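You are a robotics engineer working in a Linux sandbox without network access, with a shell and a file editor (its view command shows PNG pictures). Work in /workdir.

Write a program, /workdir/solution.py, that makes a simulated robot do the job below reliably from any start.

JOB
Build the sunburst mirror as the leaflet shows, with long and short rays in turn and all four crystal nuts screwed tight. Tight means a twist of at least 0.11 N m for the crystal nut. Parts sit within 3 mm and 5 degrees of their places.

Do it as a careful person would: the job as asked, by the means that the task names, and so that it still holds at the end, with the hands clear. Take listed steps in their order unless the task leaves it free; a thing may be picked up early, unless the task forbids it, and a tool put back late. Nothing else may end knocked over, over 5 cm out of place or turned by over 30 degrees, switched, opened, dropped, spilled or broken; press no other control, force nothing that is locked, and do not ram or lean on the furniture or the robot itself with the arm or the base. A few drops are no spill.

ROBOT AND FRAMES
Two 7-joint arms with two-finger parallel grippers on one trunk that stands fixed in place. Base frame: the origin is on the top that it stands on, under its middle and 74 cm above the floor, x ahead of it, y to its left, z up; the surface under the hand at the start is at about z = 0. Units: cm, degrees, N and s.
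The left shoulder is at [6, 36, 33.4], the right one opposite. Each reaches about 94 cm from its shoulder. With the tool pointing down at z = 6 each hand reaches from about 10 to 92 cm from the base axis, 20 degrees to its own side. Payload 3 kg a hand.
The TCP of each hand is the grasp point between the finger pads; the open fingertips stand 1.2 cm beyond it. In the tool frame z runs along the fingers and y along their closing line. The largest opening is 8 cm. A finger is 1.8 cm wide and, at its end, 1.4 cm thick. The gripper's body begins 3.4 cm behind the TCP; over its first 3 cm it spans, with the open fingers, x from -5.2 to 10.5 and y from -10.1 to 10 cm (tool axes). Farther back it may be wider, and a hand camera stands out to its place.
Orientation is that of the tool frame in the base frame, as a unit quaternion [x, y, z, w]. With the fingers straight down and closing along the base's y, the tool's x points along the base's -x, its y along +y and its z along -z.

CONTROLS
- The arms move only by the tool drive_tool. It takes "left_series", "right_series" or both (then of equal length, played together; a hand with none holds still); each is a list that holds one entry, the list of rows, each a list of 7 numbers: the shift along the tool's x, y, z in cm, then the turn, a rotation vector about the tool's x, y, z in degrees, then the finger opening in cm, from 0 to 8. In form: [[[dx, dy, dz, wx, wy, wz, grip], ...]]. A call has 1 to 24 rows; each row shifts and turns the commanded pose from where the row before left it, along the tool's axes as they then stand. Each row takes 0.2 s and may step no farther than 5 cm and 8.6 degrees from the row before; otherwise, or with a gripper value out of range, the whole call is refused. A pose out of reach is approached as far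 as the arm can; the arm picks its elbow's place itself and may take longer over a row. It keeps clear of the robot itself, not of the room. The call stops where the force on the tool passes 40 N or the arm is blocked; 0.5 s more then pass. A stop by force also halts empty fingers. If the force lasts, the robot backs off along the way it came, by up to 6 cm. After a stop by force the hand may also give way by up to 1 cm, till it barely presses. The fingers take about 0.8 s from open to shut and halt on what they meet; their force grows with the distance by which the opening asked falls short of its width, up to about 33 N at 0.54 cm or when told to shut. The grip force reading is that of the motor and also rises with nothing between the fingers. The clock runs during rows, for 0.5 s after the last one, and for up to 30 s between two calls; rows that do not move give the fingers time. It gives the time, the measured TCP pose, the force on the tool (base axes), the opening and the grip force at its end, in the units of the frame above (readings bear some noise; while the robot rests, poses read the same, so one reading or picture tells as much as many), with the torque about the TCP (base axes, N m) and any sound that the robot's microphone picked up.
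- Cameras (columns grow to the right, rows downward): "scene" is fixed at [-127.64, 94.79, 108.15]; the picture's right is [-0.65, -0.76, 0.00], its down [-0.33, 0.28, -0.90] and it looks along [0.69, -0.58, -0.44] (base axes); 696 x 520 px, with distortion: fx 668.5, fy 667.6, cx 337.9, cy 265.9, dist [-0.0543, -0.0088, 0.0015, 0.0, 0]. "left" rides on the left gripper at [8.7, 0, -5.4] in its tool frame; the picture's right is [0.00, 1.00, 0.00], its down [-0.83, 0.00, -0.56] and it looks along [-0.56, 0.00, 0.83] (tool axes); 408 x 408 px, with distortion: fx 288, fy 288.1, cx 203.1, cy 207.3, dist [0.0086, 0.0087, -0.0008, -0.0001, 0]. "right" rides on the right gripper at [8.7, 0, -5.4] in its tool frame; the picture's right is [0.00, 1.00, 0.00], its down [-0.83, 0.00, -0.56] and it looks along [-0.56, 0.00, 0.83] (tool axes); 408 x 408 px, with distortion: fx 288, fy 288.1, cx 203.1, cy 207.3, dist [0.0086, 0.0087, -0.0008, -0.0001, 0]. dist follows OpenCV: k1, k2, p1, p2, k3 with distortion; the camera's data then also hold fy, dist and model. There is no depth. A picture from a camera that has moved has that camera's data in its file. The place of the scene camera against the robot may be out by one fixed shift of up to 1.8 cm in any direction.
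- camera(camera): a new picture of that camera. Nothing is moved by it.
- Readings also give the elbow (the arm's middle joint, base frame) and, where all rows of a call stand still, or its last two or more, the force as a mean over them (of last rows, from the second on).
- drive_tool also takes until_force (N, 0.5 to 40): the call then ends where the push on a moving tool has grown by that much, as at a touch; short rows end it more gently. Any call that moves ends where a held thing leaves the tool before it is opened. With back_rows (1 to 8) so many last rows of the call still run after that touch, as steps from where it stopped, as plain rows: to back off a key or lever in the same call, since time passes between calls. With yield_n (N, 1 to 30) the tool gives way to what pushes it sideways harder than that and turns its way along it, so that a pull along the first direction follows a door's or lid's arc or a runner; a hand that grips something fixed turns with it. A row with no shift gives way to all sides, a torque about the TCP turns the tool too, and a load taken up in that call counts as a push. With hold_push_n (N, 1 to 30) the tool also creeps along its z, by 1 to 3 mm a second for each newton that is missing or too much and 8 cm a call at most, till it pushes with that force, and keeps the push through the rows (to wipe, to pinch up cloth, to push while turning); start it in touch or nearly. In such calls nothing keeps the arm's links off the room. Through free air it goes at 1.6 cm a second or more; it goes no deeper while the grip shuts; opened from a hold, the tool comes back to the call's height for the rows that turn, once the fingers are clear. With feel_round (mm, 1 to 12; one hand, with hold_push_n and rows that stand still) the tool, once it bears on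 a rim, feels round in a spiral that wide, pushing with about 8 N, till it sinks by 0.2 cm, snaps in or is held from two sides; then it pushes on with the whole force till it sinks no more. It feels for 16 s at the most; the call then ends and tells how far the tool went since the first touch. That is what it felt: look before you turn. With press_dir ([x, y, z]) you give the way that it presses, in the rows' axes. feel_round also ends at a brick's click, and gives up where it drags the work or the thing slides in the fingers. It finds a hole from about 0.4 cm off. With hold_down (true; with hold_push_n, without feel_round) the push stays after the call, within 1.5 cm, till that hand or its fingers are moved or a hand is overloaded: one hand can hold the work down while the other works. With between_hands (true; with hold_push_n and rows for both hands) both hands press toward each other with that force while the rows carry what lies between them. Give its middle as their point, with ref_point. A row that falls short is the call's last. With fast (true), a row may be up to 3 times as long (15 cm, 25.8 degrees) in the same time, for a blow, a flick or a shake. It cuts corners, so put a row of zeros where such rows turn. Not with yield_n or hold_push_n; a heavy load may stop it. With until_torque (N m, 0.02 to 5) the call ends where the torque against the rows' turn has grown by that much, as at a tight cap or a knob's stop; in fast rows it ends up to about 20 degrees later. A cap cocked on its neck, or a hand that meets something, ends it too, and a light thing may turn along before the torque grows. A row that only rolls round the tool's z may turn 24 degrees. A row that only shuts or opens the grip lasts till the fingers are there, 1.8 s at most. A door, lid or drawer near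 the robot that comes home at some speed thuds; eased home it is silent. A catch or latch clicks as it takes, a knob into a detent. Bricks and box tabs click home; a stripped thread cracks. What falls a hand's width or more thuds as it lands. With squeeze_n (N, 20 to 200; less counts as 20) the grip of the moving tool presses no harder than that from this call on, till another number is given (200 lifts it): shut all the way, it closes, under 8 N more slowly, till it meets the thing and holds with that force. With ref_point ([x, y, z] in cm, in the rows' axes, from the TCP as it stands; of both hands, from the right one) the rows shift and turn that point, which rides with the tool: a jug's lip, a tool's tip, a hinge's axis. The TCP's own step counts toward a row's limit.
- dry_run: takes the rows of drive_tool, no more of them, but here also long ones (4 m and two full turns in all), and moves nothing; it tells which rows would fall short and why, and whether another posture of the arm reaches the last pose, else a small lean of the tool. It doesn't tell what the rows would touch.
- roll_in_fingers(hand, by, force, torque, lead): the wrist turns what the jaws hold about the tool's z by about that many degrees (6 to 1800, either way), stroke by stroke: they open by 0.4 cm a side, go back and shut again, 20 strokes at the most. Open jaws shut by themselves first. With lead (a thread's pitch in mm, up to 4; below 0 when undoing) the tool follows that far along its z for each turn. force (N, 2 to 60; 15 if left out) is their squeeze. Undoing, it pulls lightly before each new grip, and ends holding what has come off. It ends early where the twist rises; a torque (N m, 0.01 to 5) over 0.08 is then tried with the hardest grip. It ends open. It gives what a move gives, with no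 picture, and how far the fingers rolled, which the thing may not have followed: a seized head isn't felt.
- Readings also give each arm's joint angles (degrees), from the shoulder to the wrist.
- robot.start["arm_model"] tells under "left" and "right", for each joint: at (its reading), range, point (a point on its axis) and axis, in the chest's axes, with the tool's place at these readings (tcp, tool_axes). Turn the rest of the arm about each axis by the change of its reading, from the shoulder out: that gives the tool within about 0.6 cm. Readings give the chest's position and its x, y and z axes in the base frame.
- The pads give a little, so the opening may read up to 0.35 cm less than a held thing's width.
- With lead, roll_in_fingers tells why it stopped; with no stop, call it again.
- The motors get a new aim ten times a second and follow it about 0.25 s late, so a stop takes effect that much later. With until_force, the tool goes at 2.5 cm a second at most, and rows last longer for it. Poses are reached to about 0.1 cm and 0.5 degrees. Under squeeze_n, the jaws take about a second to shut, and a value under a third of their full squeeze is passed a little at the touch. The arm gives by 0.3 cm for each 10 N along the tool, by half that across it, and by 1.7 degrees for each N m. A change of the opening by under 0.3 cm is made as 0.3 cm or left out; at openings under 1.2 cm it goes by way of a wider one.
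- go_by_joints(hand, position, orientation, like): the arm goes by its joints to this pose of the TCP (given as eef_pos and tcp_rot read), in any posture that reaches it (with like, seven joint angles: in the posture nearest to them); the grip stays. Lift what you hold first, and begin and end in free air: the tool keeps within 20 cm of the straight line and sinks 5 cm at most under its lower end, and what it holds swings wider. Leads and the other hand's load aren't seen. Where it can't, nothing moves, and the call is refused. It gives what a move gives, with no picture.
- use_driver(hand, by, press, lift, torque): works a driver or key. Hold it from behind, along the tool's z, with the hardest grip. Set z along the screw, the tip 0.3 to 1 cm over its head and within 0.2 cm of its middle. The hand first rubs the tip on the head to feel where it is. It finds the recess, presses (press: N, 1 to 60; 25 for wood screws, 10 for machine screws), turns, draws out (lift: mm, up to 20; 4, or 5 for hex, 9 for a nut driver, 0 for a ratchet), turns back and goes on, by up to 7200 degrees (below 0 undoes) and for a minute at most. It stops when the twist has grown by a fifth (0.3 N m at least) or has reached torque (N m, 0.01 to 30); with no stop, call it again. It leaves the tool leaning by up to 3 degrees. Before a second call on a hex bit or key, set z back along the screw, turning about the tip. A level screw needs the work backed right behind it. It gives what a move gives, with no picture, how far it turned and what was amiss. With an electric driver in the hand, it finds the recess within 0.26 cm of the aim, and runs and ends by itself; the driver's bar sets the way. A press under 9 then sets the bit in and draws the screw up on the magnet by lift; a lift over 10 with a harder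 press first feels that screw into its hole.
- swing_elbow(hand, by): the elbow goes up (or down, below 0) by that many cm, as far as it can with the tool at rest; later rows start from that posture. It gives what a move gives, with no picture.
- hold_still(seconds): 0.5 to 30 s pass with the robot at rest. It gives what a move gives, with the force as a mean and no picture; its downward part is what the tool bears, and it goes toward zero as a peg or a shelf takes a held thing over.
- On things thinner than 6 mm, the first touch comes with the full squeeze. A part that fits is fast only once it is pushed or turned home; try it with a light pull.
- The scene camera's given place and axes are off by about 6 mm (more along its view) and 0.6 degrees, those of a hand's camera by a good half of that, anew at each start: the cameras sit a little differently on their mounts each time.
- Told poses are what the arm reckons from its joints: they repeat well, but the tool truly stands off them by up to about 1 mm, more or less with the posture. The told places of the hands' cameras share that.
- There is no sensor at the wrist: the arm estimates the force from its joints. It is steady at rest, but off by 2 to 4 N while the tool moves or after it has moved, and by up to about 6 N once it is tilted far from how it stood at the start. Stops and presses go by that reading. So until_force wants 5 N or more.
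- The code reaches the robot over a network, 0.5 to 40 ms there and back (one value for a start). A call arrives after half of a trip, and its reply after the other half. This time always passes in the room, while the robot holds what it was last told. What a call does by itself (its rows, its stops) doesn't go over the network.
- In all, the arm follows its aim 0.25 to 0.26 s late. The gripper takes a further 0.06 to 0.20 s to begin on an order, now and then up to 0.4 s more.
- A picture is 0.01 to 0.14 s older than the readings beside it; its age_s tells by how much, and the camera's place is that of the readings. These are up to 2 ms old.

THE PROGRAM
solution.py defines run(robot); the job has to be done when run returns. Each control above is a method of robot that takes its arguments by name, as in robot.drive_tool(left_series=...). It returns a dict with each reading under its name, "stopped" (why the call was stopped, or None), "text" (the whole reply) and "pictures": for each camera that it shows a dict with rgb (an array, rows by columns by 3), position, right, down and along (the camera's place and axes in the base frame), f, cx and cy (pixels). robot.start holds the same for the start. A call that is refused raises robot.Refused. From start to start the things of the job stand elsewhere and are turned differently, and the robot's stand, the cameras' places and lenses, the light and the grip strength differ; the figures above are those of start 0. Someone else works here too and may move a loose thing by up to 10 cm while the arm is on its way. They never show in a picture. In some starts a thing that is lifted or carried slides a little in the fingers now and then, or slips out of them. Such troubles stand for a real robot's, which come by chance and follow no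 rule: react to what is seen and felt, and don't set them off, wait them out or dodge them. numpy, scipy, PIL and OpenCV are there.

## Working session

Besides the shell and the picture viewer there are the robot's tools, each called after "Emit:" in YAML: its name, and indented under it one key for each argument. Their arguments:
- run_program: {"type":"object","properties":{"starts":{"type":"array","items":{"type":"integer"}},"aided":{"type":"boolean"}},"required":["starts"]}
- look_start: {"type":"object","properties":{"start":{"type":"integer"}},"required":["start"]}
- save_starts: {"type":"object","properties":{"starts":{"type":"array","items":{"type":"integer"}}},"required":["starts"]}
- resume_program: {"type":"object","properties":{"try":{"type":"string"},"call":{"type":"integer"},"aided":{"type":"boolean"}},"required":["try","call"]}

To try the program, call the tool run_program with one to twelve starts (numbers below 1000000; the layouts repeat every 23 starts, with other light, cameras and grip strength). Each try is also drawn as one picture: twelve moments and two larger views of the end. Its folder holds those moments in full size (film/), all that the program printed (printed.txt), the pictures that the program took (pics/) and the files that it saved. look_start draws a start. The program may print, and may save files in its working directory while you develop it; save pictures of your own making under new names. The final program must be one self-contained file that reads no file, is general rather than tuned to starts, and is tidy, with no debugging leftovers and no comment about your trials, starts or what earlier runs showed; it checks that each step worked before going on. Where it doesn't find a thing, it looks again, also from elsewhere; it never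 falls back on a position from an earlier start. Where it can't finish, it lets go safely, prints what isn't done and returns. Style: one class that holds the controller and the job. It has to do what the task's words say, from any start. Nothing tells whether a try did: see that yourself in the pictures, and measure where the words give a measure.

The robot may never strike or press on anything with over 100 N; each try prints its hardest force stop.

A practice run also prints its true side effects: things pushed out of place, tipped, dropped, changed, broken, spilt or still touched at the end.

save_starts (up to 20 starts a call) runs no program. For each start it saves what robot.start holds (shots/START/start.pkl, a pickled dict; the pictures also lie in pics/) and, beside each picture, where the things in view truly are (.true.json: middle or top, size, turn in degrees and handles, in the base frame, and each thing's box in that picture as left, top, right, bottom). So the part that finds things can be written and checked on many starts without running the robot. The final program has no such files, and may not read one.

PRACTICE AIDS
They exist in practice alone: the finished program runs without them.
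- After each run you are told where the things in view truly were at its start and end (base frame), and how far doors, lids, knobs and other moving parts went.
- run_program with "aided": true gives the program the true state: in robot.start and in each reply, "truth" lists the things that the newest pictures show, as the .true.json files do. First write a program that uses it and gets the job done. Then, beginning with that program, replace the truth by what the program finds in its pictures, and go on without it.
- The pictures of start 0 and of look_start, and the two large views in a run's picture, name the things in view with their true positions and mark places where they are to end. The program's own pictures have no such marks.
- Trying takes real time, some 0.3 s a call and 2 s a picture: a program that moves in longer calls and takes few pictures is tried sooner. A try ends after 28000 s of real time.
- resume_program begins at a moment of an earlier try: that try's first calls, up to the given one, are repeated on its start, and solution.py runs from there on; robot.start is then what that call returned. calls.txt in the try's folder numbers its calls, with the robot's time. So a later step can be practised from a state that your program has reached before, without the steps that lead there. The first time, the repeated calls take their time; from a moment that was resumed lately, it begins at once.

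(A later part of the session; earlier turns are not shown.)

Emit:
run_program:
  starts: [39,40,44,43,38,35,27,24,31,29,25,30]

```text
start 39: the program ran to its end; ended at 42 s after 43 calls; force stops 1, the hardest at 247 N; side effects: none; picture: runs/016_start39/film.png
truly, at the start (base frame, cm): backing disc middle [31.3, 19.6, 1.7], turned -78.0 degrees; short silver ray middle [20.2, 48.7, 0.6], turned 112.0 degrees; long gold ray middle [28.0, 47.3, 0.6], turned 83.0 degrees; short silver ray middle [35.0, 38.5, 0.6], turned 94.0 degrees; long gold ray middle [36.5, 50.7, 0.6], turned 94.0 degrees; short silver ray middle [41.7, 50.9, 0.6], turned 102.0 degrees; long gold ray middle [18.6, -0.2, 0.6], turned -85.0 degrees; short silver ray middle [23.8, -2.4, 0.6], turned -89.0 degrees; long gold ray middle [27.4, -3.7, 0.6], turned -86.0 degrees; short silver ray middle [31.4, -6.0, 0.6], turned -86.0 degrees; long gold ray middle [37.5, -6.6, 0.6], turned -92.0 degrees; short silver ray middle [43.9, -5.8, 0.6], turned -88.0 degrees; gold-rimmed mirror middle [39.8, -20.9, 0.8], turned -94.0 degrees; copper bezel middle [20.9, 66.0, 0.8], turned -71.0 degrees; crystal nut middle [15.7, -9.8, 1.6], turned -89.0 degrees; crystal nut middle [11.8, -21.5, 1.6], turned -119.0 degrees
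truly, at the end (base frame, cm): backing disc middle [31.3, 19.6, 1.7], turned -78.0 degrees; long gold ray middle [28.0, 47.3, 0.6], turned 83.0 degrees; short silver ray middle [35.0, 38.5, 0.6], turned 94.0 degrees; long gold ray middle [36.5, 50.7, 0.6], turned 94.0 degrees; short silver ray middle [41.7, 50.9, 0.6], turned 102.0 degrees; long gold ray middle [18.6, -0.2, 0.6], turned -85.0 degrees; short silver ray middle [23.8, -2.4, 0.6], turned -89.0 degrees; long gold ray middle [27.4, -3.7, 0.6], turned -86.0 degrees; short silver ray middle [31.4, -6.0, 0.6], turned -86.0 degrees; long gold ray middle [37.5, -6.6, 0.6], turned -92.0 degrees; short silver ray middle [43.9, -5.8, 0.6], turned -88.0 degrees; gold-rimmed mirror middle [39.8, -20.9, 0.8], turned -94.0 degrees; copper bezel middle [20.9, 66.0, 0.8], turned -71.0 degrees; crystal nut middle [15.7, -9.8, 1.6], turned -89.0 degrees; crystal nut middle [11.8, -21.5, 1.6], turned -119.0 degrees; crystal nut middle [14.5, -15.8, 1.6], turned -67.0 degrees
RuntimeError: the backing disc was not found
t 42.4 fitted 0 cpu 2

start 40: the program ran to its end; ended at 492 s after 373 calls; force stops 7, the hardest at 66 N; side effects: none; picture: runs/016_start40/film.png
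truly, at the start (base frame, cm): backing disc middle [27.8, 19.0, 1.7], turned -85.0 degrees; long gold ray middle [17.7, 38.7, 0.6], turned 98.0 degrees; short silver ray middle [22.4, 42.0, 0.6], turned 85.0 degrees; long gold ray middle [27.5, 43.5, 0.6], turned 89.0 degrees; short silver ray middle [31.4, 43.7, 0.6], turned 85.0 degrees; long gold ray middle [37.2, 45.6, 0.6], turned 88.0 degrees; short silver ray middle [42.8, 38.2, 0.6], turned 86.0 degrees; long gold ray middle [12.3, 3.5, 0.6], turned -100.0 degrees; short silver ray middle [19.8, -1.8, 0.6], turned -98.0 degrees; long gold ray middle [27.1, -3.8, 0.6], turned -83.0 degrees; short silver ray middle [32.8, -7.6, 0.6], turned -91.0 degrees; long gold ray middle [37.8, -5.8, 0.6], turned -89.0 degrees; short silver ray middle [42.7, -5.3, 0.6], turned -97.0 degrees; gold-rimmed mirror middle [38.0, -25.9, 0.8], turned -85.0 degrees; copper bezel middle [27.1, 63.2, 0.8], turned -119.0 degrees; crystal nut middle [15.4, -20.0, 1.6], turned -92.0 degrees
truly, at the end (base frame, cm): backing disc middle [34.7, -13.5, 1.7], turned -94.0 degrees; long gold ray middle [18.3, 36.5, 0.6], turned 95.0 degrees; short silver ray middle [22.4, 42.0, 0.6], turned 85.0 degrees; long gold ray middle [26.4, -7.9, 1.2], turned 146.0 degrees; short silver ray middle [31.4, 43.7, 0.6], turned 85.0 degrees; long gold ray middle [43.9, -8.9, 1.2], turned 27.0 degrees; short silver ray middle [42.8, 38.2, 0.6], turned 86.0 degrees; long gold ray middle [25.8, -17.9, 1.2], turned -154.0 degrees; short silver ray middle [39.6, 30.0, 0.6], turned -35.0 degrees; long gold ray middle [34.1, -23.5, 1.2], turned -94.0 degrees; short silver ray middle [44.7, 53.2, 0.6], turned 24.0 degrees; long gold ray middle [43.1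, -19.0, 1.2], turned -34.0 degrees; short silver ray middle [38.5, 56.3, 0.6], turned 32.0 degrees; gold-rimmed mirror middle [54.5, 60.1, 0.8], turned 0.0 degrees; copper bezel middle [27.1, 63.2, 0.8], turned -119.0 degrees; crystal nut middle [15.4, -20.0, 1.6], turned -92.0 degrees
RuntimeError: a bezel lies where it can't be reached
t 491.9 fitted 5 cpu 89

start 44: the program ran to its end; ended at 1529 s after 1232 calls; force stops 2, the hardest at 101 N; side effects: none; picture: runs/016_start44/film.png
truly, at the start (base frame, cm): backing disc middle [26.4, 18.1, 1.7], turned -80.0 degrees; long gold ray middle [15.7, 49.9, 0.6], turned 107.0 degrees; short silver ray middle [18.2, 36.3, 0.6], turned 123.0 degrees; long gold ray middle [27.5, 41.8, 0.6], turned 90.0 degrees; short silver ray middle [31.7, 42.4, 0.6], turned 98.0 degrees; long gold ray middle [36.1, 43.6, 0.6], turned 97.0 degrees; short silver ray middle [40.9, 48.5, 0.6], turned 96.0 degrees; long gold ray middle [10.9, -1.0, 0.6], turned -100.0 degrees; short silver ray middle [23.7, -2.4, 0.6], turned -94.0 degrees; long gold ray middle [17.4, -3.3, 0.6], turned -70.0 degrees; short silver ray middle [32.3, -6.1, 0.6], turned -76.0 degrees; long gold ray middle [27.7, -5.5, 0.6], turned -90.0 degrees; short silver ray middle [46.0, 0.1, 0.6], turned -66.0 degrees; gold-rimmed mirror middle [40.7, -17.9, 0.8], turned -93.0 degrees; copper bezel middle [32.2, 66.6, 0.8], turned -104.0 degrees; crystal nut middle [10.9, -16.2, 1.6], turned -60.0 degrees
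truly, at the end (base frame, cm): backing disc middle [40.3, -8.2, 1.7], turned -76.0 degrees; long gold ray middle [33.3, -0.9, 1.2], turned 134.0 degrees; short silver ray middle [38.3, 0.1, 1.2], turned 104.0 degrees; long gold ray middle [43.1, 1.4, 1.2], turned 74.0 degrees; short silver ray middle [34.1, -14.1, 1.2], turned -137.0 degrees; long gold ray middle [50.1, -5.9, 1.2], turned 12.0 degrees; short silver ray middle [32.1, -5.8, 1.2], turned 164.0 degrees; long gold ray middle [30.5, -10.5, 1.2], turned -166.0 degrees; short silver ray middle [42.3, -16.5, 1.2], turned -76.0 degrees; long gold ray middle [47.2, -15.5, 1.2], turned -47.0 degrees; short silver ray middle [48.5, -10.6, 1.2], turned -16.0 degrees; long gold ray middle [37.4, -17.8, 1.2], turned -107.0 degrees; short silver ray middle [46.5, -2.4, 1.2], turned 43.0 degrees; gold-rimmed mirror middle [40.4, -8.2, 2.9], turned -53.0 degrees; copper bezel middle [40.4, -8.1, 3.2], turned -166.0 degrees; crystal nut middle [10.9, -16.2, 1.6], turned -60.0 degrees
RuntimeError: no room could be made for the mirror
t 1529.2 fitted 15 cpu 116

start 43: the program ran to its end; ended at 1776 s after 1339 calls; force stops 2, the hardest at 108 N; side effects: none; picture: runs/016_start43/film.png
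truly, at the start (base frame, cm): backing disc middle [29.3, 24.9, 1.7], turned -75.0 degrees; long gold ray middle [16.1, 48.9, 0.6], turned 56.0 degrees; short silver ray middle [22.7, 54.2, 0.6], turned 84.0 degrees; long gold ray middle [26.8, 45.3, 0.6], turned 93.0 degrees; short silver ray middle [31.1, 54.6, 0.6], turned 98.0 degrees; long gold ray middle [36.7, 53.6, 0.6], turned 78.0 degrees; short silver ray middle [44.9, 43.9, 0.6], turned 68.0 degrees; long gold ray middle [10.1, 1.0, 0.6], turned -106.0 degrees; short silver ray middle [22.8, 4.7, 0.6], turned -85.0 degrees; long gold ray middle [28.2, -0.6, 0.6], turned -97.0 degrees; short silver ray middle [32.8, 3.0, 0.6], turned -91.0 degrees; long gold ray middle [37.4, -0.5, 0.6], turned -91.0 degrees; short silver ray middle [41.8, 6.3, 0.6], turned -79.0 degrees; gold-rimmed mirror middle [48.2, -12.6, 0.8], turned -121.0 degrees; copper bezel middle [17.6, 70.1, 0.8], turned -108.0 degrees; crystal nut middle [26.5, -20.7, 1.6], turned -66.0 degrees
truly, at the end (base frame, cm): backing disc middle [51.1, 68.4, 1.7], turned -38.0 degrees; long gold ray middle [47.3, 77.8, 1.2], turned 112.0 degrees; short silver ray middle [59.1, 71.6, 1.2], turned 22.0 degrees; long gold ray middle [57.3, 76.3, 1.2], turned 52.0 degrees; short silver ray middle [57.8, 63.2, 1.2], turned -38.0 degrees; long gold ray middle [61.1, 66.9, 1.2], turned -9.0 degrees; short silver ray middle [52.3, 76.9, 1.2], turned 81.0 degrees; long gold ray middle [41.1, 69.9, 1.2], turned 172.0 degrees; short silver ray middle [44.4, 73.7, 1.2], turned 143.0 degrees; long gold ray middle [54.9, 59.1, 1.2], turned -67.0 degrees; short silver ray middle [49.9, 60.0, 1.2], turned -99.0 degrees; long gold ray middle [45.1, 60.4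, 1.2], turned -126.0 degrees; short silver ray middle [43.2, 65.3, 1.2], turned -158.0 degrees; gold-rimmed mirror middle [51.2, 68.5, 2.9], turned 46.0 degrees; copper bezel middle [51.2, 68.6, 3.2], turned -128.0 degrees; crystal nut middle [26.5, -20.7, 1.6], turned -66.0 degrees
RuntimeError: no room could be made for the mirror
t 1776.1 fitted 15 cpu 184

start 38: the program ran to its end; ended at 716 s after 551 calls; force stops 0; side effects: none; picture: runs/016_start38/film.png
truly, at the start (base frame, cm): backing disc middle [25.6, -33.6, 1.7], turned -109.0 degrees; long gold ray middle [9.2, -10.8, 0.6], turned 84.0 degrees; short silver ray middle [31.6, -12.8, 0.6], turned 89.0 degrees; long gold ray middle [36.2, -8.4, 0.6], turned 90.0 degrees; short silver ray middle [40.1, -4.3, 0.6], turned 95.0 degrees; long gold ray middle [6.6, -52.1, 0.6], turned -69.0 degrees; short silver ray middle [16.5, -59.8, 0.6], turned -83.0 degrees; long gold ray middle [28.0, -56.4, 0.6], turned -101.0 degrees; short silver ray middle [33.7, -53.3, 0.6], turned -92.0 degrees; long gold ray middle [37.4, -58.8, 0.6], turned -87.0 degrees; short silver ray middle [41.5, -44.8, 0.6], turned -93.0 degrees; gold-rimmed mirror middle [40.9, -74.6, 0.8], turned -95.0 degrees; crystal nut middle [6.1, -67.1, 1.6], turned -56.0 degrees; crystal nut middle [23.8, -66.0, 1.6], turned -81.0 degrees; crystal nut middle [24.9, -70.5, 1.6], turned -108.0 degrees; crystal nut middle [31.3, -73.2, 1.6], turned -104.0 degrees
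truly, at the end (base frame, cm): backing disc middle [23.4, 10.7, 1.7], turned -102.0 degrees; long gold ray middle [25.4, 20.5, 1.2], turned 78.0 degrees; short silver ray middle [20.8, 18.9, 1.2], turned 107.0 degrees; long gold ray middle [13.8, 7.7, 1.2], turned -162.0 degrees; short silver ray middle [15.0, 12.5, 1.2], turned 168.0 degrees; long gold ray middle [15.8, 17.5, 1.2], turned 138.0 degrees; short silver ray middle [17.6, 4.4, 1.2], turned -132.0 degrees; gold-rimmed mirror middle [23.3, 10.7, 2.7], turned -48.0 degrees; copper bezel middle [57.2, 13.9, 0.8], turned -52.0 degrees; crystal nut middle [6.1, -67.1, 1.6], turned -56.0 degrees; crystal nut middle [23.8, -66.0, 1.6], turned -81.0 degrees; crystal nut middle [24.9, -70.5, 1.6], turned -108.0 degrees; crystal nut middle [31.3, -73.2, 1.6], turned -104.0 degrees
RuntimeError: a bezel was not found
t 716.4 fitted 13 cpu 74

start 35: the program ran to its end; ended at 1785 s after 1292 calls; force stops 2, the hardest at 40 N; side effects: none; picture: runs/016_start35/film.png
truly, at the start (base frame, cm): backing disc middle [30.9, -42.7, 1.7], turned -77.0 degrees; long gold ray middle [15.1, -22.8, 0.6], turned 72.0 degrees; short silver ray middle [22.2, -19.1, 0.6], turned 93.0 degrees; long gold ray middle [27.7, -21.2, 0.6], turned 98.0 degrees; short silver ray middle [32.0, -16.2, 0.6], turned 96.0 degrees; long gold ray middle [35.6, -17.5, 0.6], turned 90.0 degrees; short silver ray middle [41.4, -21.6, 0.6], turned 77.0 degrees; long gold ray middle [10.0, -62.7, 0.6], turned -62.0 degrees; short silver ray middle [21.3, -63.3, 0.6], turned -88.0 degrees; long gold ray middle [17.2, -69.7, 0.6], turned -85.0 degrees; short silver ray middle [30.1, -68.3, 0.6], turned -95.0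 degrees; long gold ray middle [36.0, -62.8, 0.6], turned -90.0 degrees; short silver ray middle [40.7, -69.8, 0.6], turned -96.0 degrees; gold-rimmed mirror middle [43.7, -83.2, 0.8], turned -91.0 degrees; copper bezel middle [24.9, 2.3, 0.8], turned -109.0 degrees; crystal nut middle [8.3, -80.2, 1.6], turned -61.0 degrees
truly, at the end (base frame, cm): backing disc middle [49.8, -0.9, 1.7], turned -46.0 degrees; long gold ray middle [42.5, -7.8, 1.2], turned -136.0 degrees; short silver ray middle [47.3, -9.1, 1.2], turned -107.0 degrees; long gold ray middle [52.2, -10.7, 1.2], turned -76.0 degrees; short silver ray middle [58.1, 1.1, 1.2], turned 13.0 degrees; long gold ray middle [57.0, 6.0, 1.2], turned 44.0 degrees; short silver ray middle [55.7, -7.0, 1.2], turned -46.0 degrees; long gold ray middle [47.2, 8.9, 1.2], turned 106.0 degrees; short silver ray middle [52.2, 7.3, 1.2], turned 73.0 degrees; long gold ray middle [40.0, 1.9, 1.2], turned 164.0 degrees; short silver ray middle [41.4, -2.9, 1.2], turned -166.0 degrees; long gold ray middle [59.4, -3.7, 1.2], turned -16.0 degrees; short silver ray middle [43.8, 5.3, 1.2], turned 134.0 degrees; gold-rimmed mirror middle [49.8, -0.8, 2.9], turned -81.0 degrees; copper bezel middle [49.8, -0.7, 3.2], turned 134.0 degrees; crystal nut middle [8.3, -80.2, 1.6], turned -61.0 degrees
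RuntimeError: no room could be made for the mirror
t 1785.2 fitted 15 cpu 174

start 27: the program ran to its end; ended at 1235 s after 600 calls; force stops 0; side effects: none; picture: runs/016_start27/film.png
truly, at the start (base frame, cm): backing disc middle [23.9, -34.9, 1.7], turned -86.0 degrees; long gold ray middle [15.6, -13.8, 0.6], turned 56.0 degrees; short silver ray middle [25.0, -17.6, 0.6], turned 84.0 degrees; long gold ray middle [28.9, -9.1, 0.6], turned 92.0 degrees; short silver ray middle [34.5, -16.9, 0.6], turned 112.0 degrees; long gold ray middle [37.3, -4.9, 0.6], turned 87.0 degrees; short silver ray middle [42.9, -11.6, 0.6], turned 73.0 degrees; long gold ray middle [12.6, -57.1, 0.6], turned -122.0 degrees; short silver ray middle [22.8, -57.1, 0.6], turned -65.0 degrees; long gold ray middle [28.6, -60.5, 0.6], turned -84.0 degrees; short silver ray middle [32.2, -56.9, 0.6], turned -90.0 degrees; long gold ray middle [36.3, -58.3, 0.6], turned -80.0 degrees; short silver ray middle [41.2, -56.9, 0.6], turned -90.0 degrees; gold-rimmed mirror middle [36.2, -75.5, 0.8], turned -82.0 degrees; copper bezel middle [21.5, 8.3, 0.8], turned -80.0 degrees; crystal nut middle [7.5, -66.2, 1.6], turned -86.0 degrees
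truly, at the end (base frame, cm): backing disc middle [49.0, -2.5, 1.7], turned -54.0 degrees; short silver ray middle [57.5, -1.7, 1.2], turned 6.0 degrees; long gold ray middle [58.2, -6.6, 1.2], turned -24.0 degrees; long gold ray middle [57.1, 3.4, 1.2], turned 36.0 degrees; short silver ray middle [54.1, -9.5, 1.2], turned -54.0 degrees; long gold ray middle [50.0, -12.5, 1.2], turned -85.0 degrees; short silver ray middle [45.4, -10.3, 1.2], turned -115.0 degrees; gold-rimmed mirror middle [48.9, -2.5, 2.8], turned -18.0 degrees; copper bezel middle [48.8, -2.5, 3.1], turned -144.0 degrees; crystal nut middle [53.4, -6.1, 4.5], turned 67.0 degrees; crystal nut middle [45.4, -6.9, 4.3], turned 69.0 degrees; crystal nut middle [52.6, 1.9, 4.3], turned 55.0 degrees; sunburst leaflet middle [56.6, -43.9, 13.3], turned -99.0 degrees
t 1234.6 fitted 18 cpu 49

start 24: the program ran to its end; ended at 1194 s after 560 calls; force stops 0; side effects: none; picture: runs/016_start24/film.png
truly, at the start (base frame, cm): backing disc middle [25.9, -29.7, 1.7], turned -63.0 degrees; long gold ray middle [15.1, -6.4, 0.6], turned 68.0 degrees; short silver ray middle [21.9, -4.8, 0.6], turned 90.0 degrees; long gold ray middle [27.8, -8.6, 0.6], turned 92.0 degrees; short silver ray middle [31.6, -8.2, 0.6], turned 91.0 degrees; long gold ray middle [36.6, -7.0, 0.6], turned 99.0 degrees; short silver ray middle [41.6, -9.5, 0.6], turned 89.0 degrees; long gold ray middle [12.9, -59.6, 0.6], turned -94.0 degrees; short silver ray middle [23.3, -51.6, 0.6], turned -92.0 degrees; long gold ray middle [28.1, -60.5, 0.6], turned -99.0 degrees; short silver ray middle [32.6, -53.7, 0.6], turned -90.0 degrees; long gold ray middle [36.3, -61.5, 0.6], turned -95.0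 degrees; short silver ray middle [41.8, -58.9, 0.6], turned -83.0 degrees; gold-rimmed mirror middle [46.6, -73.9, 0.8], turned -80.0 degrees; copper bezel middle [30.5, 13.7, 0.8], turned -113.0 degrees; crystal nut middle [19.0, -60.0, 1.6], turned -122.0 degrees
truly, at the end (base frame, cm): backing disc middle [46.2, 4.9, 1.7], turned -45.0 degrees; long gold ray middle [36.6, 7.5, 1.2], turned 164.0 degrees; short silver ray middle [48.4, 13.1, 1.2], turned 76.0 degrees; long gold ray middle [53.3, 12.1, 1.2], turned 46.0 degrees; short silver ray middle [52.3, -1.2, 1.2], turned -44.0 degrees; long gold ray middle [43.6, 14.6, 1.2], turned 105.0 degrees; short silver ray middle [54.5, 7.2, 1.2], turned 16.0 degrees; long gold ray middle [39.2, -2.3, 1.2], turned -134.0 degrees; short silver ray middle [38.0, 2.6, 1.2], turned -164.0 degrees; long gold ray middle [56.0, 2.3, 1.2], turned -15.0 degrees; short silver ray middle [40.1, 10.8, 1.2], turned 137.0 degrees; long gold ray middle [48.9, -4.8, 1.2], turned -75.0 degrees; short silver ray middle [44.0, -3.4, 1.2], turned -105.0 degrees; gold-rimmed mirror middle [46.2, 4.9, 2.8], turned -30.0 degrees; copper bezel middle [46.0, 4.8, 3.1], turned -134.0 degrees; crystal nut middle [51.2, 2.1, 4.6], turned 125.0 degrees
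t 1194.2 fitted 18 cpu 43

start 31: the program ran to its end; ended at 867 s after 515 calls; force stops 1, the hardest at 45 N; side effects: none; picture: runs/016_start31/film.png
truly, at the start (base frame, cm): backing disc middle [30.5, -28.9, 1.7], turned -108.0 degrees; long gold ray middle [6.3, -14.9, 0.6], turned 85.0 degrees; short silver ray middle [15.3, -8.5, 0.6], turned 100.0 degrees; long gold ray middle [26.4, -6.0, 0.6], turned 92.0 degrees; short silver ray middle [32.1, -7.5, 0.6], turned 86.0 degrees; long gold ray middle [36.2, -6.1, 0.6], turned 92.0 degrees; short silver ray middle [43.7, -7.5, 0.6], turned 68.0 degrees; long gold ray middle [15.3, -57.6, 0.6], turned -120.0 degrees; short silver ray middle [23.1, -58.9, 0.6], turned -76.0 degrees; long gold ray middle [28.2, -57.9, 0.6], turned -81.0 degrees; short silver ray middle [32.2, -56.9, 0.6], turned -90.0 degrees; long gold ray middle [35.3, -57.8, 0.6], turned -89.0 degrees; short silver ray middle [42.9, -47.6, 0.6], turned -119.0 degrees; gold-rimmed mirror middle [41.4, -74.7, 0.8], turned -119.0 degrees; copper bezel middle [32.4, 11.5, 0.8], turned -73.0 degrees; crystal nut middle [9.9, -66.4, 1.6], turned -113.0 degrees
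truly, at the end (base frame, cm): backing disc middle [17.8, 16.4, 1.7], turned -127.0 degrees; long gold ray middle [7.7, 17.8, 1.2], turned 171.0 degrees; short silver ray middle [18.8, 24.9, 1.2], turned 83.0 degrees; long gold ray middle [27.8, 15.3, 1.2], turned -6.0 degrees; short silver ray middle [25.7, 19.9, 1.2], turned 23.0 degrees; long gold ray middle [23.7, 24.5, 1.2], turned 54.0 degrees; short silver ray middle [10.0, 12.9, 1.2], turned -156.0 degrees; long gold ray middle [13.7, 25.5, 1.2], turned 116.0 degrees; short silver ray middle [11.0, 21.6, 1.2], turned 143.0 degrees; long gold ray middle [21.9, 7.2, 1.2], turned -67.0 degrees; short silver ray middle [16.8, 8.0, 1.2], turned -97.0 degrees; long gold ray middle [11.8, 8.4, 1.2], turned -127.0 degrees; short silver ray middle [24.7, 11.3, 1.2], turned -36.0 degrees; gold-rimmed mirror middle [17.8, 16.5, 2.9], turned -100.0 degrees; copper bezel middle [17.8, 16.5, 3.2], turned 143.0 degrees; crystal nut middle [8.0, 12.4, 2.0], turned -164.0 degrees
RuntimeError: a nut lies where it can't be reached
t 867.3 fitted 15 cpu 51

start 29: the program ran to its end; ended at 1341 s after 614 calls; force stops 0; side effects: none; picture: runs/016_start29/film.png
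truly, at the start (base frame, cm): backing disc middle [25.2, -33.5, 1.7], turned -76.0 degrees; short silver ray middle [23.1, -12.2, 0.6], turned 86.0 degrees; long gold ray middle [27.7, -11.6, 0.6], turned 88.0 degrees; short silver ray middle [32.0, -10.6, 0.6], turned 93.0 degrees; long gold ray middle [37.0, -11.1, 0.6], turned 97.0 degrees; short silver ray middle [42.3, -4.7, 0.6], turned 103.0 degrees; long gold ray middle [7.8, -54.3, 0.6], turned -71.0 degrees; short silver ray middle [27.6, -57.1, 0.6], turned -71.0 degrees; long gold ray middle [16.2, -57.7, 0.6], turned -80.0 degrees; short silver ray middle [32.2, -56.9, 0.6], turned -90.0 degrees; long gold ray middle [35.9, -54.7, 0.6], turned -84.0 degrees; short silver ray middle [40.1, -52.7, 0.6], turned -98.0 degrees; gold-rimmed mirror middle [35.4, -74.4, 0.8], turned -97.0 degrees; copper bezel middle [41.8, 10.9, 0.8], turned -96.0 degrees; crystal nut middle [8.4, -70.4, 1.6], turned -63.0 degrees; crystal nut middle [13.9, -74.7, 1.6], turned -84.0 degrees
truly, at the end (base frame, cm): backing disc middle [42.4, 5.8, 1.7], turned -37.0 degrees; long gold ray middle [52.3, 4.5, 1.2], turned -7.0 degrees; short silver ray middle [50.2, 9.1, 1.2], turned 23.0 degrees; long gold ray middle [48.4, 13.9, 1.2], turned 53.0 degrees; short silver ray middle [49.2, 0.6, 1.2], turned -37.0 degrees; long gold ray middle [36.2, -2.2, 1.2], turned -127.0 degrees; long gold ray middle [38.5, 15.1, 1.2], turned 113.0 degrees; short silver ray middle [43.5, 14.3, 1.2], turned 83.0 degrees; long gold ray middle [46.3, -3.5, 1.2], turned -67.0 degrees; short silver ray middle [41.3, -2.7, 1.2], turned -98.0 degrees; gold-rimmed mirror middle [42.2, 5.8, 2.8], turned -16.0 degrees; copper bezel middle [42.2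, 5.8, 3.1], turned -38.0 degrees; crystal nut middle [44.5, 11.1, 4.3], turned -52.0 degrees; crystal nut middle [40.2, 0.5, 4.2], turned 132.0 degrees; crystal nut middle [37.1, 8.0, 4.1], turned -165.0 degrees; crystal nut middle [47.6, 3.7, 4.5], turned 37.0 degrees
t 1340.5 fitted 18 cpu 57

start 25: the program ran to its end; ended at 798 s after 696 calls; force stops 0; side effects: sb ray11 is still touched; picture: runs/016_start25/film.png
truly, at the start (base frame, cm): backing disc middle [26.1, -35.0, 1.7], turned -121.0 degrees; long gold ray middle [16.0, -10.4, 0.6], turned 104.0 degrees; short silver ray middle [21.5, -12.7, 0.6], turned 99.0 degrees; long gold ray middle [27.2, -7.0, 0.6], turned 97.0 degrees; short silver ray middle [32.1, -10.4, 0.6], turned 95.0 degrees; long gold ray middle [36.4, -11.2, 0.6], turned 98.0 degrees; short silver ray middle [49.4, -10.0, 0.6], turned 79.0 degrees; long gold ray middle [8.0, -57.6, 0.6], turned -111.0 degrees; short silver ray middle [22.5, -55.6, 0.6], turned -83.0 degrees; long gold ray middle [26.9, -60.1, 0.6], turned -90.0 degrees; short silver ray middle [30.9, -57.3, 0.6], turned -79.0 degrees; long gold ray middle [37.2, -57.2, 0.6], turned -94.0 degrees; short silver ray middle [41.2, -56.9, 0.6], turned -90.0 degrees; gold-rimmed mirror middle [38.6, -73.1, 0.8], turned -118.0 degrees; copper bezel middle [26.1, 12.4, 0.8], turned -112.0 degrees; crystal nut middle [21.5, -71.0, 1.6], turned -90.0 degrees
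truly, at the end (base frame, cm): backing disc middle [40.2, -3.1, 1.7], turned -130.0 degrees; long gold ray middle [30.7, -6.4, 1.2], turned -161.0 degrees; short silver ray middle [21.4, -12.3, 0.6], turned 99.0 degrees; long gold ray middle [49.7, 0.3, 1.2], turned 20.0 degrees; short silver ray middle [48.7, -4.7, 1.2], turned -11.0 degrees; long gold ray middle [42.1, 6.8, 1.2], turned 79.0 degrees; short silver ray middle [45.8, 3.4, 1.2], turned 49.0 degrees; long gold ray middle [38.5, -13.0, 1.2], turned -100.0 degrees; short silver ray middle [22.5, -55.6, 0.6], turned -83.0 degrees; long gold ray middle [32.5, 3.3, 1.2], turned 140.0 degrees; short silver ray middle [30.9, -57.3, 0.6], turned -79.0 degrees; long gold ray middle [48.0, -9.6, 1.2], turned -40.0 degrees; short silver ray middle [38.3, -55.8, 31.4], turned -29.0 degrees; gold-rimmed mirror middle [38.6, -73.1, 0.8], turned -118.0 degrees; copper bezel middle [19.1, 14.9, 0.8], turned -82.0 degrees; crystal nut middle [21.5, -71.0, 1.6], turned -90.0 degrees
Refused: it found no way there; nothing moved
t 798.3 fitted 8 cpu 59

start 30: the program ran to its end; ended at 1554 s after 1144 calls; force stops 0; side effects: none; picture: runs/016_start30/film.png
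truly, at the start (base frame, cm): backing disc middle [30.7, -29.1, 1.7], turned -108.0 degrees; long gold ray middle [7.9, -15.4, 0.6], turned 74.0 degrees; short silver ray middle [16.4, -9.5, 0.6], turned 67.0 degrees; long gold ray middle [28.3, -8.4, 0.6], turned 93.0 degrees; short silver ray middle [33.9, -10.2, 0.6], turned 95.0 degrees; long gold ray middle [37.8, -7.6, 0.6], turned 90.0 degrees; short silver ray middle [41.3, -9.5, 0.6], turned 88.0 degrees; long gold ray middle [16.5, -59.9, 0.6], turned -82.0 degrees; short silver ray middle [21.8, -56.7, 0.6], turned -85.0 degrees; long gold ray middle [27.7, -55.9, 0.6], turned -94.0 degrees; short silver ray middle [31.5, -53.5, 0.6], turned -92.0 degrees; long gold ray middle [37.3, -56.9, 0.6], turned -82.0 degrees; short silver ray middle [46.4, -58.6, 0.6], turned -93.0 degrees; gold-rimmed mirror middle [43.1, -74.4, 0.8], turned -116.0 degrees; crystal nut middle [7.4, -60.4, 1.6], turned -108.0 degrees; crystal nut middle [14.8, -78.6, 1.6], turned -67.0 degrees
truly, at the end (base frame, cm): backing disc middle [46.5, 8.0, 1.7], turned -138.0 degrees; long gold ray middle [36.6, 5.9, 1.2], turned -167.0 degrees; short silver ray middle [38.4, 10.7, 1.2], turned 162.0 degrees; long gold ray middle [56.3, 10.0, 1.2], turned 12.0 degrees; short silver ray middle [52.8, 13.7, 1.2], turned 43.0 degrees; long gold ray middle [49.8, 17.5, 1.2], turned 71.0 degrees; short silver ray middle [44.8, 16.4, 1.2], turned 102.0 degrees; long gold ray middle [39.7, 15.6, 1.2], turned 132.0 degrees; short silver ray middle [40.1, 2.4, 1.2], turned -138.0 degrees; long gold ray middle [43.4, -1.6, 1.2], turned -108.0 degrees; short silver ray middle [48.2, -0.3, 1.2], turned -78.0 degrees; long gold ray middle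 [53.2, 0.4, 1.2], turned -48.0 degrees; short silver ray middle [54.6, 5.4, 1.2], turned -18.0 degrees; gold-rimmed mirror middle [46.5, 8.1, 2.9], turned -39.0 degrees; copper bezel middle [46.6, 8.2, 3.2], turned 132.0 degrees; crystal nut middle [7.4, -60.4, 1.6], turned -108.0 degrees
RuntimeError: no room could be made for the mirror
t 1554.2 fitted 15 cpu 145
```

```bash
cd /workdir && cat > L.sh <<'E'
#!/bin/bash
# L.sh RUN t0 t1 [width]
sed -E 's/ +/ /g; s/-0\. /0 /g; s/ 0\. / 0 /g' runs/$1/dev.log | awk -v a=$2 -v b=$3 '$1+0>=a&&$1+0<=b' | cut -c1-${4:-190}
E
chmod +x L.sh; ./L.sh 016_start39 0 100 230 | grep -v -E ' (hold_|fit )' | head -50; for s in 40 44 43 35 31; do echo == $s; grep -n -i -E 'force|blocked' runs/016_start$s/dev.log | sed -E 's/ +/ /g' | cut -c1-230 | head -12; done
```

```text
 0.9 .1 drive 2 (43.04,35.77,34.15 y0.0 t0.0) w8.00 F [0.1, 0.1, 0.0] T 0.0 q [-32 0 148 1] 
 1.9 .2 drive 2 (48.42,-3.29,33.26 y0.1 t0.1) w8.00 F [0.1, 0.2, -0.2] T -0.02 q [ -2 6 121 37] 
 3.6 .3 go_by (39.98,35.97,44.98 y-0.2 t25.0) w8.00 F [1.0, 1.4, -1.4] T 0.1 q [-23 -1 122 0] 
 5.5 .4 go_by (39.92,-36.02,45.03 y-0.1 t25.0) w8.00 F [-1.0, -0.4, 1.2] T -0.07 q [-23 0 122 0] 
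 5.5 look v0
 5.5 look v1
 7.8 .7 go_by (31.90,-57.80,53.83 y-40.1 t24.6) w8.00 F [-0.1, 0.4, 1.5] T -0.05 q [-21 -1 107 0] stopped (right hand): the force on the tool passed its limit at 247 N (the readings are from after the stop); the commanded pose is 
 7.8 survey
 10.7 .8 go_by (12.22,71.45,30.95 y80.1 t27.1) w8.00 F [1.6, 1.2, -1.0] T -0.04 q [-14 -3 135 1] 
 11.8 look v2
 13.5 .11 go_by (30.12,62.74,30.97 y47.9 t26.9) w8.00 F [-0.5, 2.2, -0.7] T 0.1 q [-14 -2 135 0] 
 14.6 look v3
 16.2 .14 go_by (40.59,45.82,30.94 y16.2 t27.0) w8.00 F [0.8, 1.2, -1.9] T 0.15 q [-14 2 135 0] 
 17.2 look v4
 19.0 .17 go_by (40.58,26.04,30.96 y-15.7 t27.0) w8.00 F [2.3, 1.1, -0.3] T 0.12 q [-14 2 135 0] 
 20.0 look v5
 21.7 .20 go_by (30.04,9.25,30.95 y-48.2 t27.2) w8.00 F [3.0, -0.8, -2.0] T 0.26 q [-14 0 135 0] 
 22.7 look v6
 24.3 .23 go_by (13.48,0.83,30.99 y-78.1 t27.0) w8.00 F [3.1, 1.4, -0.4] T 0.29 q [-14 2 135 0] 
 25.3 look v7
 26.8 .26 go_by (23.82,-12.88,33.96 y-69.9 t15.2) w8.00 F [-0.1, 1.2, -2.2] T 0.17 q [ 4 0 110 0] 
 27.8 look v8
 29.5 .29 go_by (44.63,1.27,34.05 y-42.2 t15.0) w8.00 F [1.3, 2.1, -1.1] T 0.23 q [ 4 1 110 0] 
 30.6 look v9
 32.2 .32 go_by (56.42,23.49,34.04 y-14.0 t15.0) w8.00 F [1.3, 0.9, 0.0] T 0.19 q [ 4 -12 110 -1] 
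 33.3 look v10
 35.1 .35 go_by (56.42,48.65,33.95 y14.3 t15.3) w8.00 F [1.4, 0.1, 0.9] T -0.06 q [ 4 -8 110 0] 
 36.1 look v11
 38.7 .38 go_by (44.66,70.73,34.01 y41.9 t15.0) w8.00 F [1.4, 1.2, -1.7] T -0.02 q [ 4 -9 110 0] 
 39.7 look v12
 41.4 .41 go_by (25.53,84.21,33.99 y68.0 t14.9) w8.00 F [0.9, 1.1, -1.8] T 0.09 q [ 4 -6 110 0] 
 42.4 look v13
 42.4 Traceback (most recent call last):
 File "solution.py", line 1695, in run
 try: main(job)
 ~~~~^^^^^
 File "solution.py", line 1703, in main
 j.choose_arm();j.survey();j.calibrate_close();checkpoint(j,'survey');j.place_disc();j.calibrate_close();checkpoint(j,'placed')
 ~~~~~~~~^^
 File "solution.py", line 1649, in g
 try: r = f(self, *a, **k)
 ~^^^^^^^^^^^^^^^
 File "solution.py", line 1087, in survey
 raise RuntimeError("the backing disc was not found")
RuntimeError: the backing disc was not found

== 40
7: 8.6 .7 go_by (26.97,-62.02,56.21 y-51.3 t25.1) w8.00 F [0.7, 2.5, -0.1] T -0.03 q [-20 -2 103 1] stopped (right hand): the force on the tool passed its limit at 66 N (the readings are from after the stop); the commanded pose is
67: 81.4 .55 drive 13 (26.41,18.76,6.98 y173.8 t11.7) w2.37 F [-0.1, 0.0, -0.6] T -0.05 q [ 3 40 168 -56] stopped in row 2 (left hand): the arm was blocked (arm near the robot's body); the commanded pose is now the measured one
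86: 98.5 .67 drive 6 (39.49,30.06,1.70 y-34.8 t12.0) w1.30 F [-0.6, 1.2, -0.3] T -0.1 q [ 18 -3 157 -11] stopped in row 6 (left hand): the force on the tool changed by as much as was asked; the commanded pose now lies on the row's
126: 131.8 .91 drive 6 (44.48,18.98,2.95 y1.1 t0.2) w1.95 F [0.2, -1.3, -1.5] T -0.1 q [ 20 0 150 26] stopped in row 6 (left hand): the force on the tool changed by as much as was asked; the commanded pose now lies on the row's li
146: 150.8 .103 drive 6 (44.50,47.02,1.59 y15.9 t0.5) w1.30 F [0.3, -1.2, 2.8] T -0.08 q [ 22 -2 153 -7] stopped in row 6 (left hand): the force on the tool changed by as much as was asked; the commanded pose now lies on the row's
186: 194.3 .127 drive 6 (38.25,56.16,1.46 y31.9 t0.3) w1.30 F [-0.1, -1.4, -1.1] T -0.05 q [ 21 -2 156 -11] stopped in row 6 (left hand): the force on the tool changed by as much as was asked; the commanded pose now lies on the ro
406: 366.2 .230 drive 7 (13.13,6.46,2.56 y-117.2 t9.8) w0.00 F [-0.7, 2.6, 8.4] T -0.05 q [ 13 -12 165 -21] stopped in row 3 (left hand): the force on the tool passed its limit at 53 N (the readings are from after the stop); the c
407: 366.9 .231 drive 6 (13.12,6.49,2.56 y-117.2 t9.7) w0.00 F [-0.1, 1.4, 2.1] T -0.16 q [ 13 -12 165 -20] stopped in row 1 (left hand): the force on the tool passed its limit at 40 N (the readings are from after the stop); the c
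423: 377.0 .238 drive 7 (13.04,6.51,2.59 y-117.5 t9.8) w0.00 F [0.4, -0.9, -1.4] T -0.12 q [ 13 -12 165 -20] stopped in row 3 (left hand): the force on the tool passed its limit at 56 N (the readings are from after the stop); the 
424: 378.4 .239 drive 5 (16.03,6.46,2.57 y-117.5 t9.6) w0.00 F [0.9, 1.1, 0.0] T -0.13 q [ 14 -13 164 -25] stopped in row 5 (left hand): the force on the tool passed its limit at 51 N (the readings are from after the stop); the co
479: 408.2 .261 drive 7 (18.81,33.36,2.67 y-12.5 t50.0) w0.00 F [-1.2, 0.4, -0.8] T -0.08 q [ 21 -36 166 -17] stopped in row 4 (left hand): the force on the tool passed its limit at 40 N (the readings are from after the stop); the
480: 409.8 .262 drive 24 (19.37,30.86,2.65 y-12.2 t50.3) w0.00 F [-0.9, 0.8, 1.9] T 0.0 q [ 21 -33 163 -14] stopped in row 6 (left hand): the force on the tool passed its limit at 40 N (the readings are from after the stop); the c
== 44
7: 8.1 .7 go_by (32.01,-57.67,53.89 y-39.5 t24.7) w8.00 F [0.7, 0.5, 1.5] T -0.04 q [-20 -1 107 0] stopped (right hand): the force on the tool passed its limit at 101 N (the readings are from after the stop); the commanded pose is
67: 81.2 .55 drive 16 (24.98,18.35,6.94 y169.0 t11.8) w4.00 F [0.8, 0.4, 0.5] T -0.05 q [ 2 46 169 -55] stopped in row 2 (left hand): the arm was blocked (arm near the robot's body); the commanded pose is now the measured one
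69: 83.4 .57 drive 16 (25.15,18.13,7.03 y170.5 t11.6) w2.42 F [1.4, 0.2, 0.1] T -0.17 q [ 2 45 169 -56] stopped in row 2 (left hand): the arm was blocked (arm near the robot's body); the commanded pose is now the measured one
87: 98.7 .68 drive 5 (14.28,-11.17,1.64 y-80.3 t12.4) w1.30 F [0.2, -0.6, 0.5] T -0.01 q [ 29 -2 142 36] stopped in row 5 (left hand): the force on the tool changed by as much as was asked; the commanded pose now lies on the row's
255: 256.8 .168 drive 11 (45.75,-14.05,2.47 y-47.4 t1.1) w1.30 F [0.1, 0.4, 0.9] T 0.13 q [ 44 -15 105 -8] stopped in row 9 (left hand): the force on the tool changed by as much as was asked; the commanded pose now lies on the row
278: 265.3 .176 drive 10 (45.65,-13.94,2.43 y-47.5 t2.0) w1.30 F [1.3, 0.7, 1.2] T 0.04 q [ 43 -14 106 -8] stopped in row 10 (left hand): the force on the tool changed by as much as was asked; the commanded pose now lies on the ro
362: 321.6 .211 drive 11 (48.10,-6.02,2.39 y12.6 t12.7) w1.30 F [0.1, -0.3, 0.0] T 0.0 q [ 40 -11 108 35] stopped in row 11 (left hand): the force on the tool changed by as much as was asked; the commanded pose now lies on the row
400: 343.3 .226 drive 11 (42.50,0.21,3.23 y72.4 t32.8) w1.30 F [0.6, -0.8, -1.0] T -0.07 q [ 30 -18 130 39] stopped in row 7 (left hand): the force on the tool changed by as much as was asked; the commanded pose now lies on the ro
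409: 346.6 .229 drive 11 (42.50,0.18,3.40 y72.2 t32.8) w1.28 F [0.2, -0.4, -1.1] T -0.06 q [ 30 -17 130 39] stopped in row 9 (left hand): the force on the tool changed by as much as was asked; the commanded pose now lies on the ro
418: 349.7 .232 drive 11 (42.61,0.17,3.35 y72.1 t33.3) w1.28 F [0.3, 0.6, 0.0] T 0.05 q [ 30 -17 130 38] stopped in row 7 (left hand): the force on the tool changed by as much as was asked; the commanded pose now lies on the row's
428: 357.4 .238 drive 6 (33.55,12.82,2.26 y9.9 t33.1) w1.28 F [-0.7, -0.4, -0.3] T 0.12 q [ 25 -22 142 6] stopped in row 6 (left hand): the force on the tool changed by as much as was asked; the commanded pose now lies on the row'
523: 426.7 .282 drive 10 (31.93,-9.58,2.11 y-167.4 t0.5) w1.30 F [1.3, -0.1, 0.5] T 0.05 q [ 32 14 129 -93] stopped in row 10 (left hand): the force on the tool changed by as much as was asked; the commanded pose now lies on the r
== 43
7: 8.2 .7 go_by (35.58,-53.08,51.76 y-29.8 t24.6) w7.99 F [-0.8, 3.4, -0.7] T -0.25 q [-21 -1 111 0] stopped (right hand): the force on the tool passed its limit at 108 N (the readings are from after the stop); the commanded pose 
146: 154.7 .103 drive 6 (66.14,57.99,2.22 y19.8 t0.2) w1.32 F [0.3, -1.2, 2.0] T 0.16 q [ 45 19 104 14] stopped in row 5 (left hand): the force on the tool changed by as much as was asked; the commanded pose now lies on the row's 
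209: 218.1 .139 drive 11 (51.38,63.79,2.09 y-3.9 t0.5) w1.32 F [0.2, -0.5, 2.3] T 0.34 q [ 31 2 129 -35] stopped in row 11 (left hand): the force on the tool changed by as much as was asked; the commanded pose now lies on the row'
269: 248.5 .163 drive 7 (37.49,1.24,2.10 y-90.5 t0.1) w2.40 F [-0.2, -0.1, 0.8] T 0.22 q [ 28 18 139 -20] stopped in row 6 (left hand): the force on the tool changed by as much as was asked; the commanded pose now lies on the row'
414: 339.3 .229 drive 11 (39.28,71.82,2.27 y117.0 t0.4) w1.32 F [-0.6, 0.1, 2.3] T 0.18 q [ 28 -14 136 54] stopped in row 10 (left hand): the force on the tool changed by as much as was asked; the commanded pose now lies on the ro
500: 389.0 .265 drive 7 (10.68,2.95,2.66 y-121.4 t19.8) w0.00 F [-0.5, 0.6, 1.6] T -0.02 q [ 38 58 167 -90] stopped in row 5 (left hand): the force on the tool passed its limit at 40 N (the readings are from after the stop); the c
727: 525.7 .363 drive 10 (45.58,58.09,2.11 y-86.4 t0.5) w1.32 F [-0.8, 0.0, 2.2] T 0.23 q [ 26 17 142 -92] stopped in row 10 (left hand): the force on the tool changed by as much as was asked; the commanded pose now lies on the ro
805: 576.2 .395 drive 11 (38.21,61.85,3.08 y-146.2 t11.8) w1.32 F [-1.8, 0.6, 0.7] T 0.05 q [ 37 52 140 -148] stopped in row 6 (left hand): the force on the tool changed by as much as was asked; the commanded pose now lies on the 
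814: 578.9 .398 drive 10 (38.30,61.79,3.14 y-145.7 t12.4) w1.32 F [-0.5, 0.4, -1.1] T 0.1 q [ 37 52 140 -148] stopped in row 6 (left hand): the force on the tool changed by as much as was asked; the commanded pose now lies on the 
823: 581.6 .401 drive 10 (38.29,61.80,3.12 y-145.4 t12.1) w1.32 F [-1.2, 0.0, 3.0] T 0.06 q [ 37 52 140 -148] stopped in row 6 (left hand): the force on the tool changed by as much as was asked; the commanded pose now lies on the 
834: 592.5 .408 drive 6 (38.72,45.24,1.71 y-9.3 t13.1) w1.32 F [-0.9, 0.0, -0.5] T 0.0 q [ 33 48 164 -72] stopped in row 6 (left hand): the force on the tool changed by as much as was asked; the commanded pose now lies on the row'
868: 611.5 .424 drive 11 (38.32,61.83,3.29 y-146.4 t0.6) w1.32 F [-0.2, 0.9, 1.3] T 0.17 q [ 23 26 149 -153] stopped in row 4 (left hand): the force on the tool changed by as much as was asked; the commanded pose now lies on the r
== 35
104: 113.8 .77 drive 6 (20.90,-5.51,1.87 y89.2 t0.8) w1.33 F [0.1, 0.6, 2.8] T -0.16 q [ 18 2 161 -2] stopped in row 6 (right hand): the force on the tool changed by as much as was asked; the commanded pose now lies on the row's l
124: 129.1 .89 drive 6 (14.30,-3.15,1.50 y126.3 t0.5) w1.33 F [-0.1, 0.4, 0.8] T -0.14 q [ 19 0 161 -24] stopped in row 6 (right hand): the force on the tool changed by as much as was asked; the commanded pose now lies on the row'
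171: 171.3 .114 drive 6 (42.34,-30.87,2.56 y7.6 t9.6) w0.03 F [-0.5, 1.4, 0.1] T -0.19 q [ 18 -6 154 -4] stopped in row 3 (right hand): the force on the tool passed its limit at 40 N (the readings are from after the stop); the com
213: 202.4 .135 drive 5 (7.80,15.96,2.12 y63.3 t11.8) w1.30 F [0.2, -0.4, 0.7] T -0.11 q [ 36 25 123 35] stopped in row 5 (right hand): the force on the tool changed by as much as was asked; the commanded pose now lies on the row'
277: 268.9 .172 drive 10 (47.31,4.17,2.66 y59.7 t0.6) w1.33 F [0.9, 2.3, 1.4] T -0.08 q [ 36 -11 120 -27] stopped in row 8 (right hand): the force on the tool changed by as much as was asked; the commanded pose now lies on the row
326: 295.7 .192 drive 11 (51.32,-3.19,3.15 y-0.5 t0.3) w1.33 F [-0.1, 1.8, 2.0] T -0.01 q [ 33 3 124 39] stopped in row 5 (right hand): the force on the tool changed by as much as was asked; the commanded pose now lies on the row'
335: 298.1 .195 drive 10 (51.31,-3.24,3.19 y0.1 t1.0) w1.33 F [-0.2, 0.2, 1.5] T -0.04 q [ 32 2 124 39] stopped in row 4 (right hand): the force on the tool changed by as much as was asked; the commanded pose now lies on the row's
344: 300.4 .198 drive 11 (51.26,-3.22,3.20 y-0.5 t1.4) w1.33 F [2.1, 1.4, 0.9] T -0.02 q [ 32 2 124 40] stopped in row 4 (right hand): the force on the tool changed by as much as was asked; the commanded pose now lies on the row's
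354: 307.8 .204 drive 6 (38.10,-24.41,1.90 y-5.9 t2.4) w1.29 F [-0.4, -0.6, 1.5] T -0.11 q [ 18 -4 164 30] stopped in row 5 (right hand): the force on the tool changed by as much as was asked; the commanded pose now lies on the ro
446: 375.3 .248 drive 10 (47.07,-10.52,2.25 y-60.7 t0.4) w1.33 F [0.4, 0.1, 1.3] T -0.03 q [ 27 -7 138 82] stopped in row 10 (right hand): the force on the tool changed by as much as was asked; the commanded pose now lies on the r
490: 401.2 .266 drive 10 (38.96,4.07,2.39 y119.8 t22.2) w1.31 F [-0.5, 0.0, 1.7] T -0.09 q [ 33 4 122 -35] stopped in row 10 (right hand): the force on the tool changed by as much as was asked; the commanded pose now lies on the r
543: 438.5 .292 drive 6 (38.63,-26.69,1.40 y16.2 t0.3) w1.33 F [-1.2, 0.4, 1.6] T -0.13 q [ 19 0 161 -23] stopped in row 6 (right hand): the force on the tool changed by as much as was asked; the commanded pose now lies on the row
== 31
304: 271.1 .180 drive 10 (32.71,-3.66,2.20 y-35.4 t12.7) w1.30 F [-0.9, 1.4, 0.3] T 0.01 q [ 22 8 146 49] stopped in row 10 (right hand): the force on the tool changed by as much as was asked; the commanded pose now lies on the ro
348: 298.6 .198 drive 11 (19.15,6.01,2.47 y144.5 t32.6) w1.30 F [2.4, 0.3, 0.3] T -0.18 q [ 28 14 133 -21] stopped in row 11 (right hand): the force on the tool changed by as much as was asked; the commanded pose now lies on the r
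387: 328.9 .214 drive 11 (18.32,-2.25,2.56 y-154.3 t32.0) w1.30 F [1.2, -0.1, -0.5] T -0.04 q [ 17 4 154 -16] stopped in row 10 (right hand): the force on the tool changed by as much as was asked; the commanded pose now lies on th
472: 387.7 .248 drive 10 (25.13,-7.17,2.11 y-95.3 t0.3) w1.30 F [1.3, -0.6, 1.1] T 0.03 q [ 21 22 157 -163] stopped in row 10 (right hand): the force on the tool changed by as much as was asked; the commanded pose now lies on the 
511: 406.4 .263 drive 10 (22.46,8.72,2.17 y114.7 t0.3) w1.30 F [0.1, -1.1, 0.2] T -0.02 q [ 27 9 139 -32] stopped in row 10 (right hand): the force on the tool changed by as much as was asked; the commanded pose now lies on the ro
588: 447.9 .294 drive 11 (34.23,0.35,2.13 y-5.6 t0.5) w1.30 F [-1.1, 0.8, 0.7] T 0.02 q [ 25 -6 142 48] stopped in row 10 (right hand): the force on the tool changed by as much as was asked; the commanded pose now lies on the row'
626: 467.3 .309 drive 11 (29.37,-6.53,2.33 y-65.9 t12.3) w1.30 F [-2.2, -0.8, 0.2] T -0.06 q [ 20 9 152 50] stopped in row 11 (right hand): the force on the tool changed by as much as was asked; the commanded pose now lies on the 
665: 491.2 .325 drive 11 (17.54,2.04,2.28 y174.3 t11.8) w1.30 F [-0.4, 0.7, 1.5] T -0.14 q [ 21 0 149 -47] stopped in row 11 (right hand): the force on the tool changed by as much as was asked; the commanded pose now lies on the r
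743: 542.9 .362 drive 11 (21.14,-5.60,2.14 y-125.2 t0.6) w1.30 F [-0.7, 1.2, 1.2] T -0.02 q [ 19 9 159 -129] stopped in row 10 (right hand): the force on the tool changed by as much as was asked; the commanded pose now lies on the
920: 860.3 .444 drive 10 (9.40,16.05,5.13 y86.0 t1.0) w1.94 F [-0.6, 1.3, 4.6] T 0.01 q [ 28 19 131 18] stopped in row 3 (right hand): the force on the tool passed its limit at 45 N (the readings are from after the stop); the comm
```

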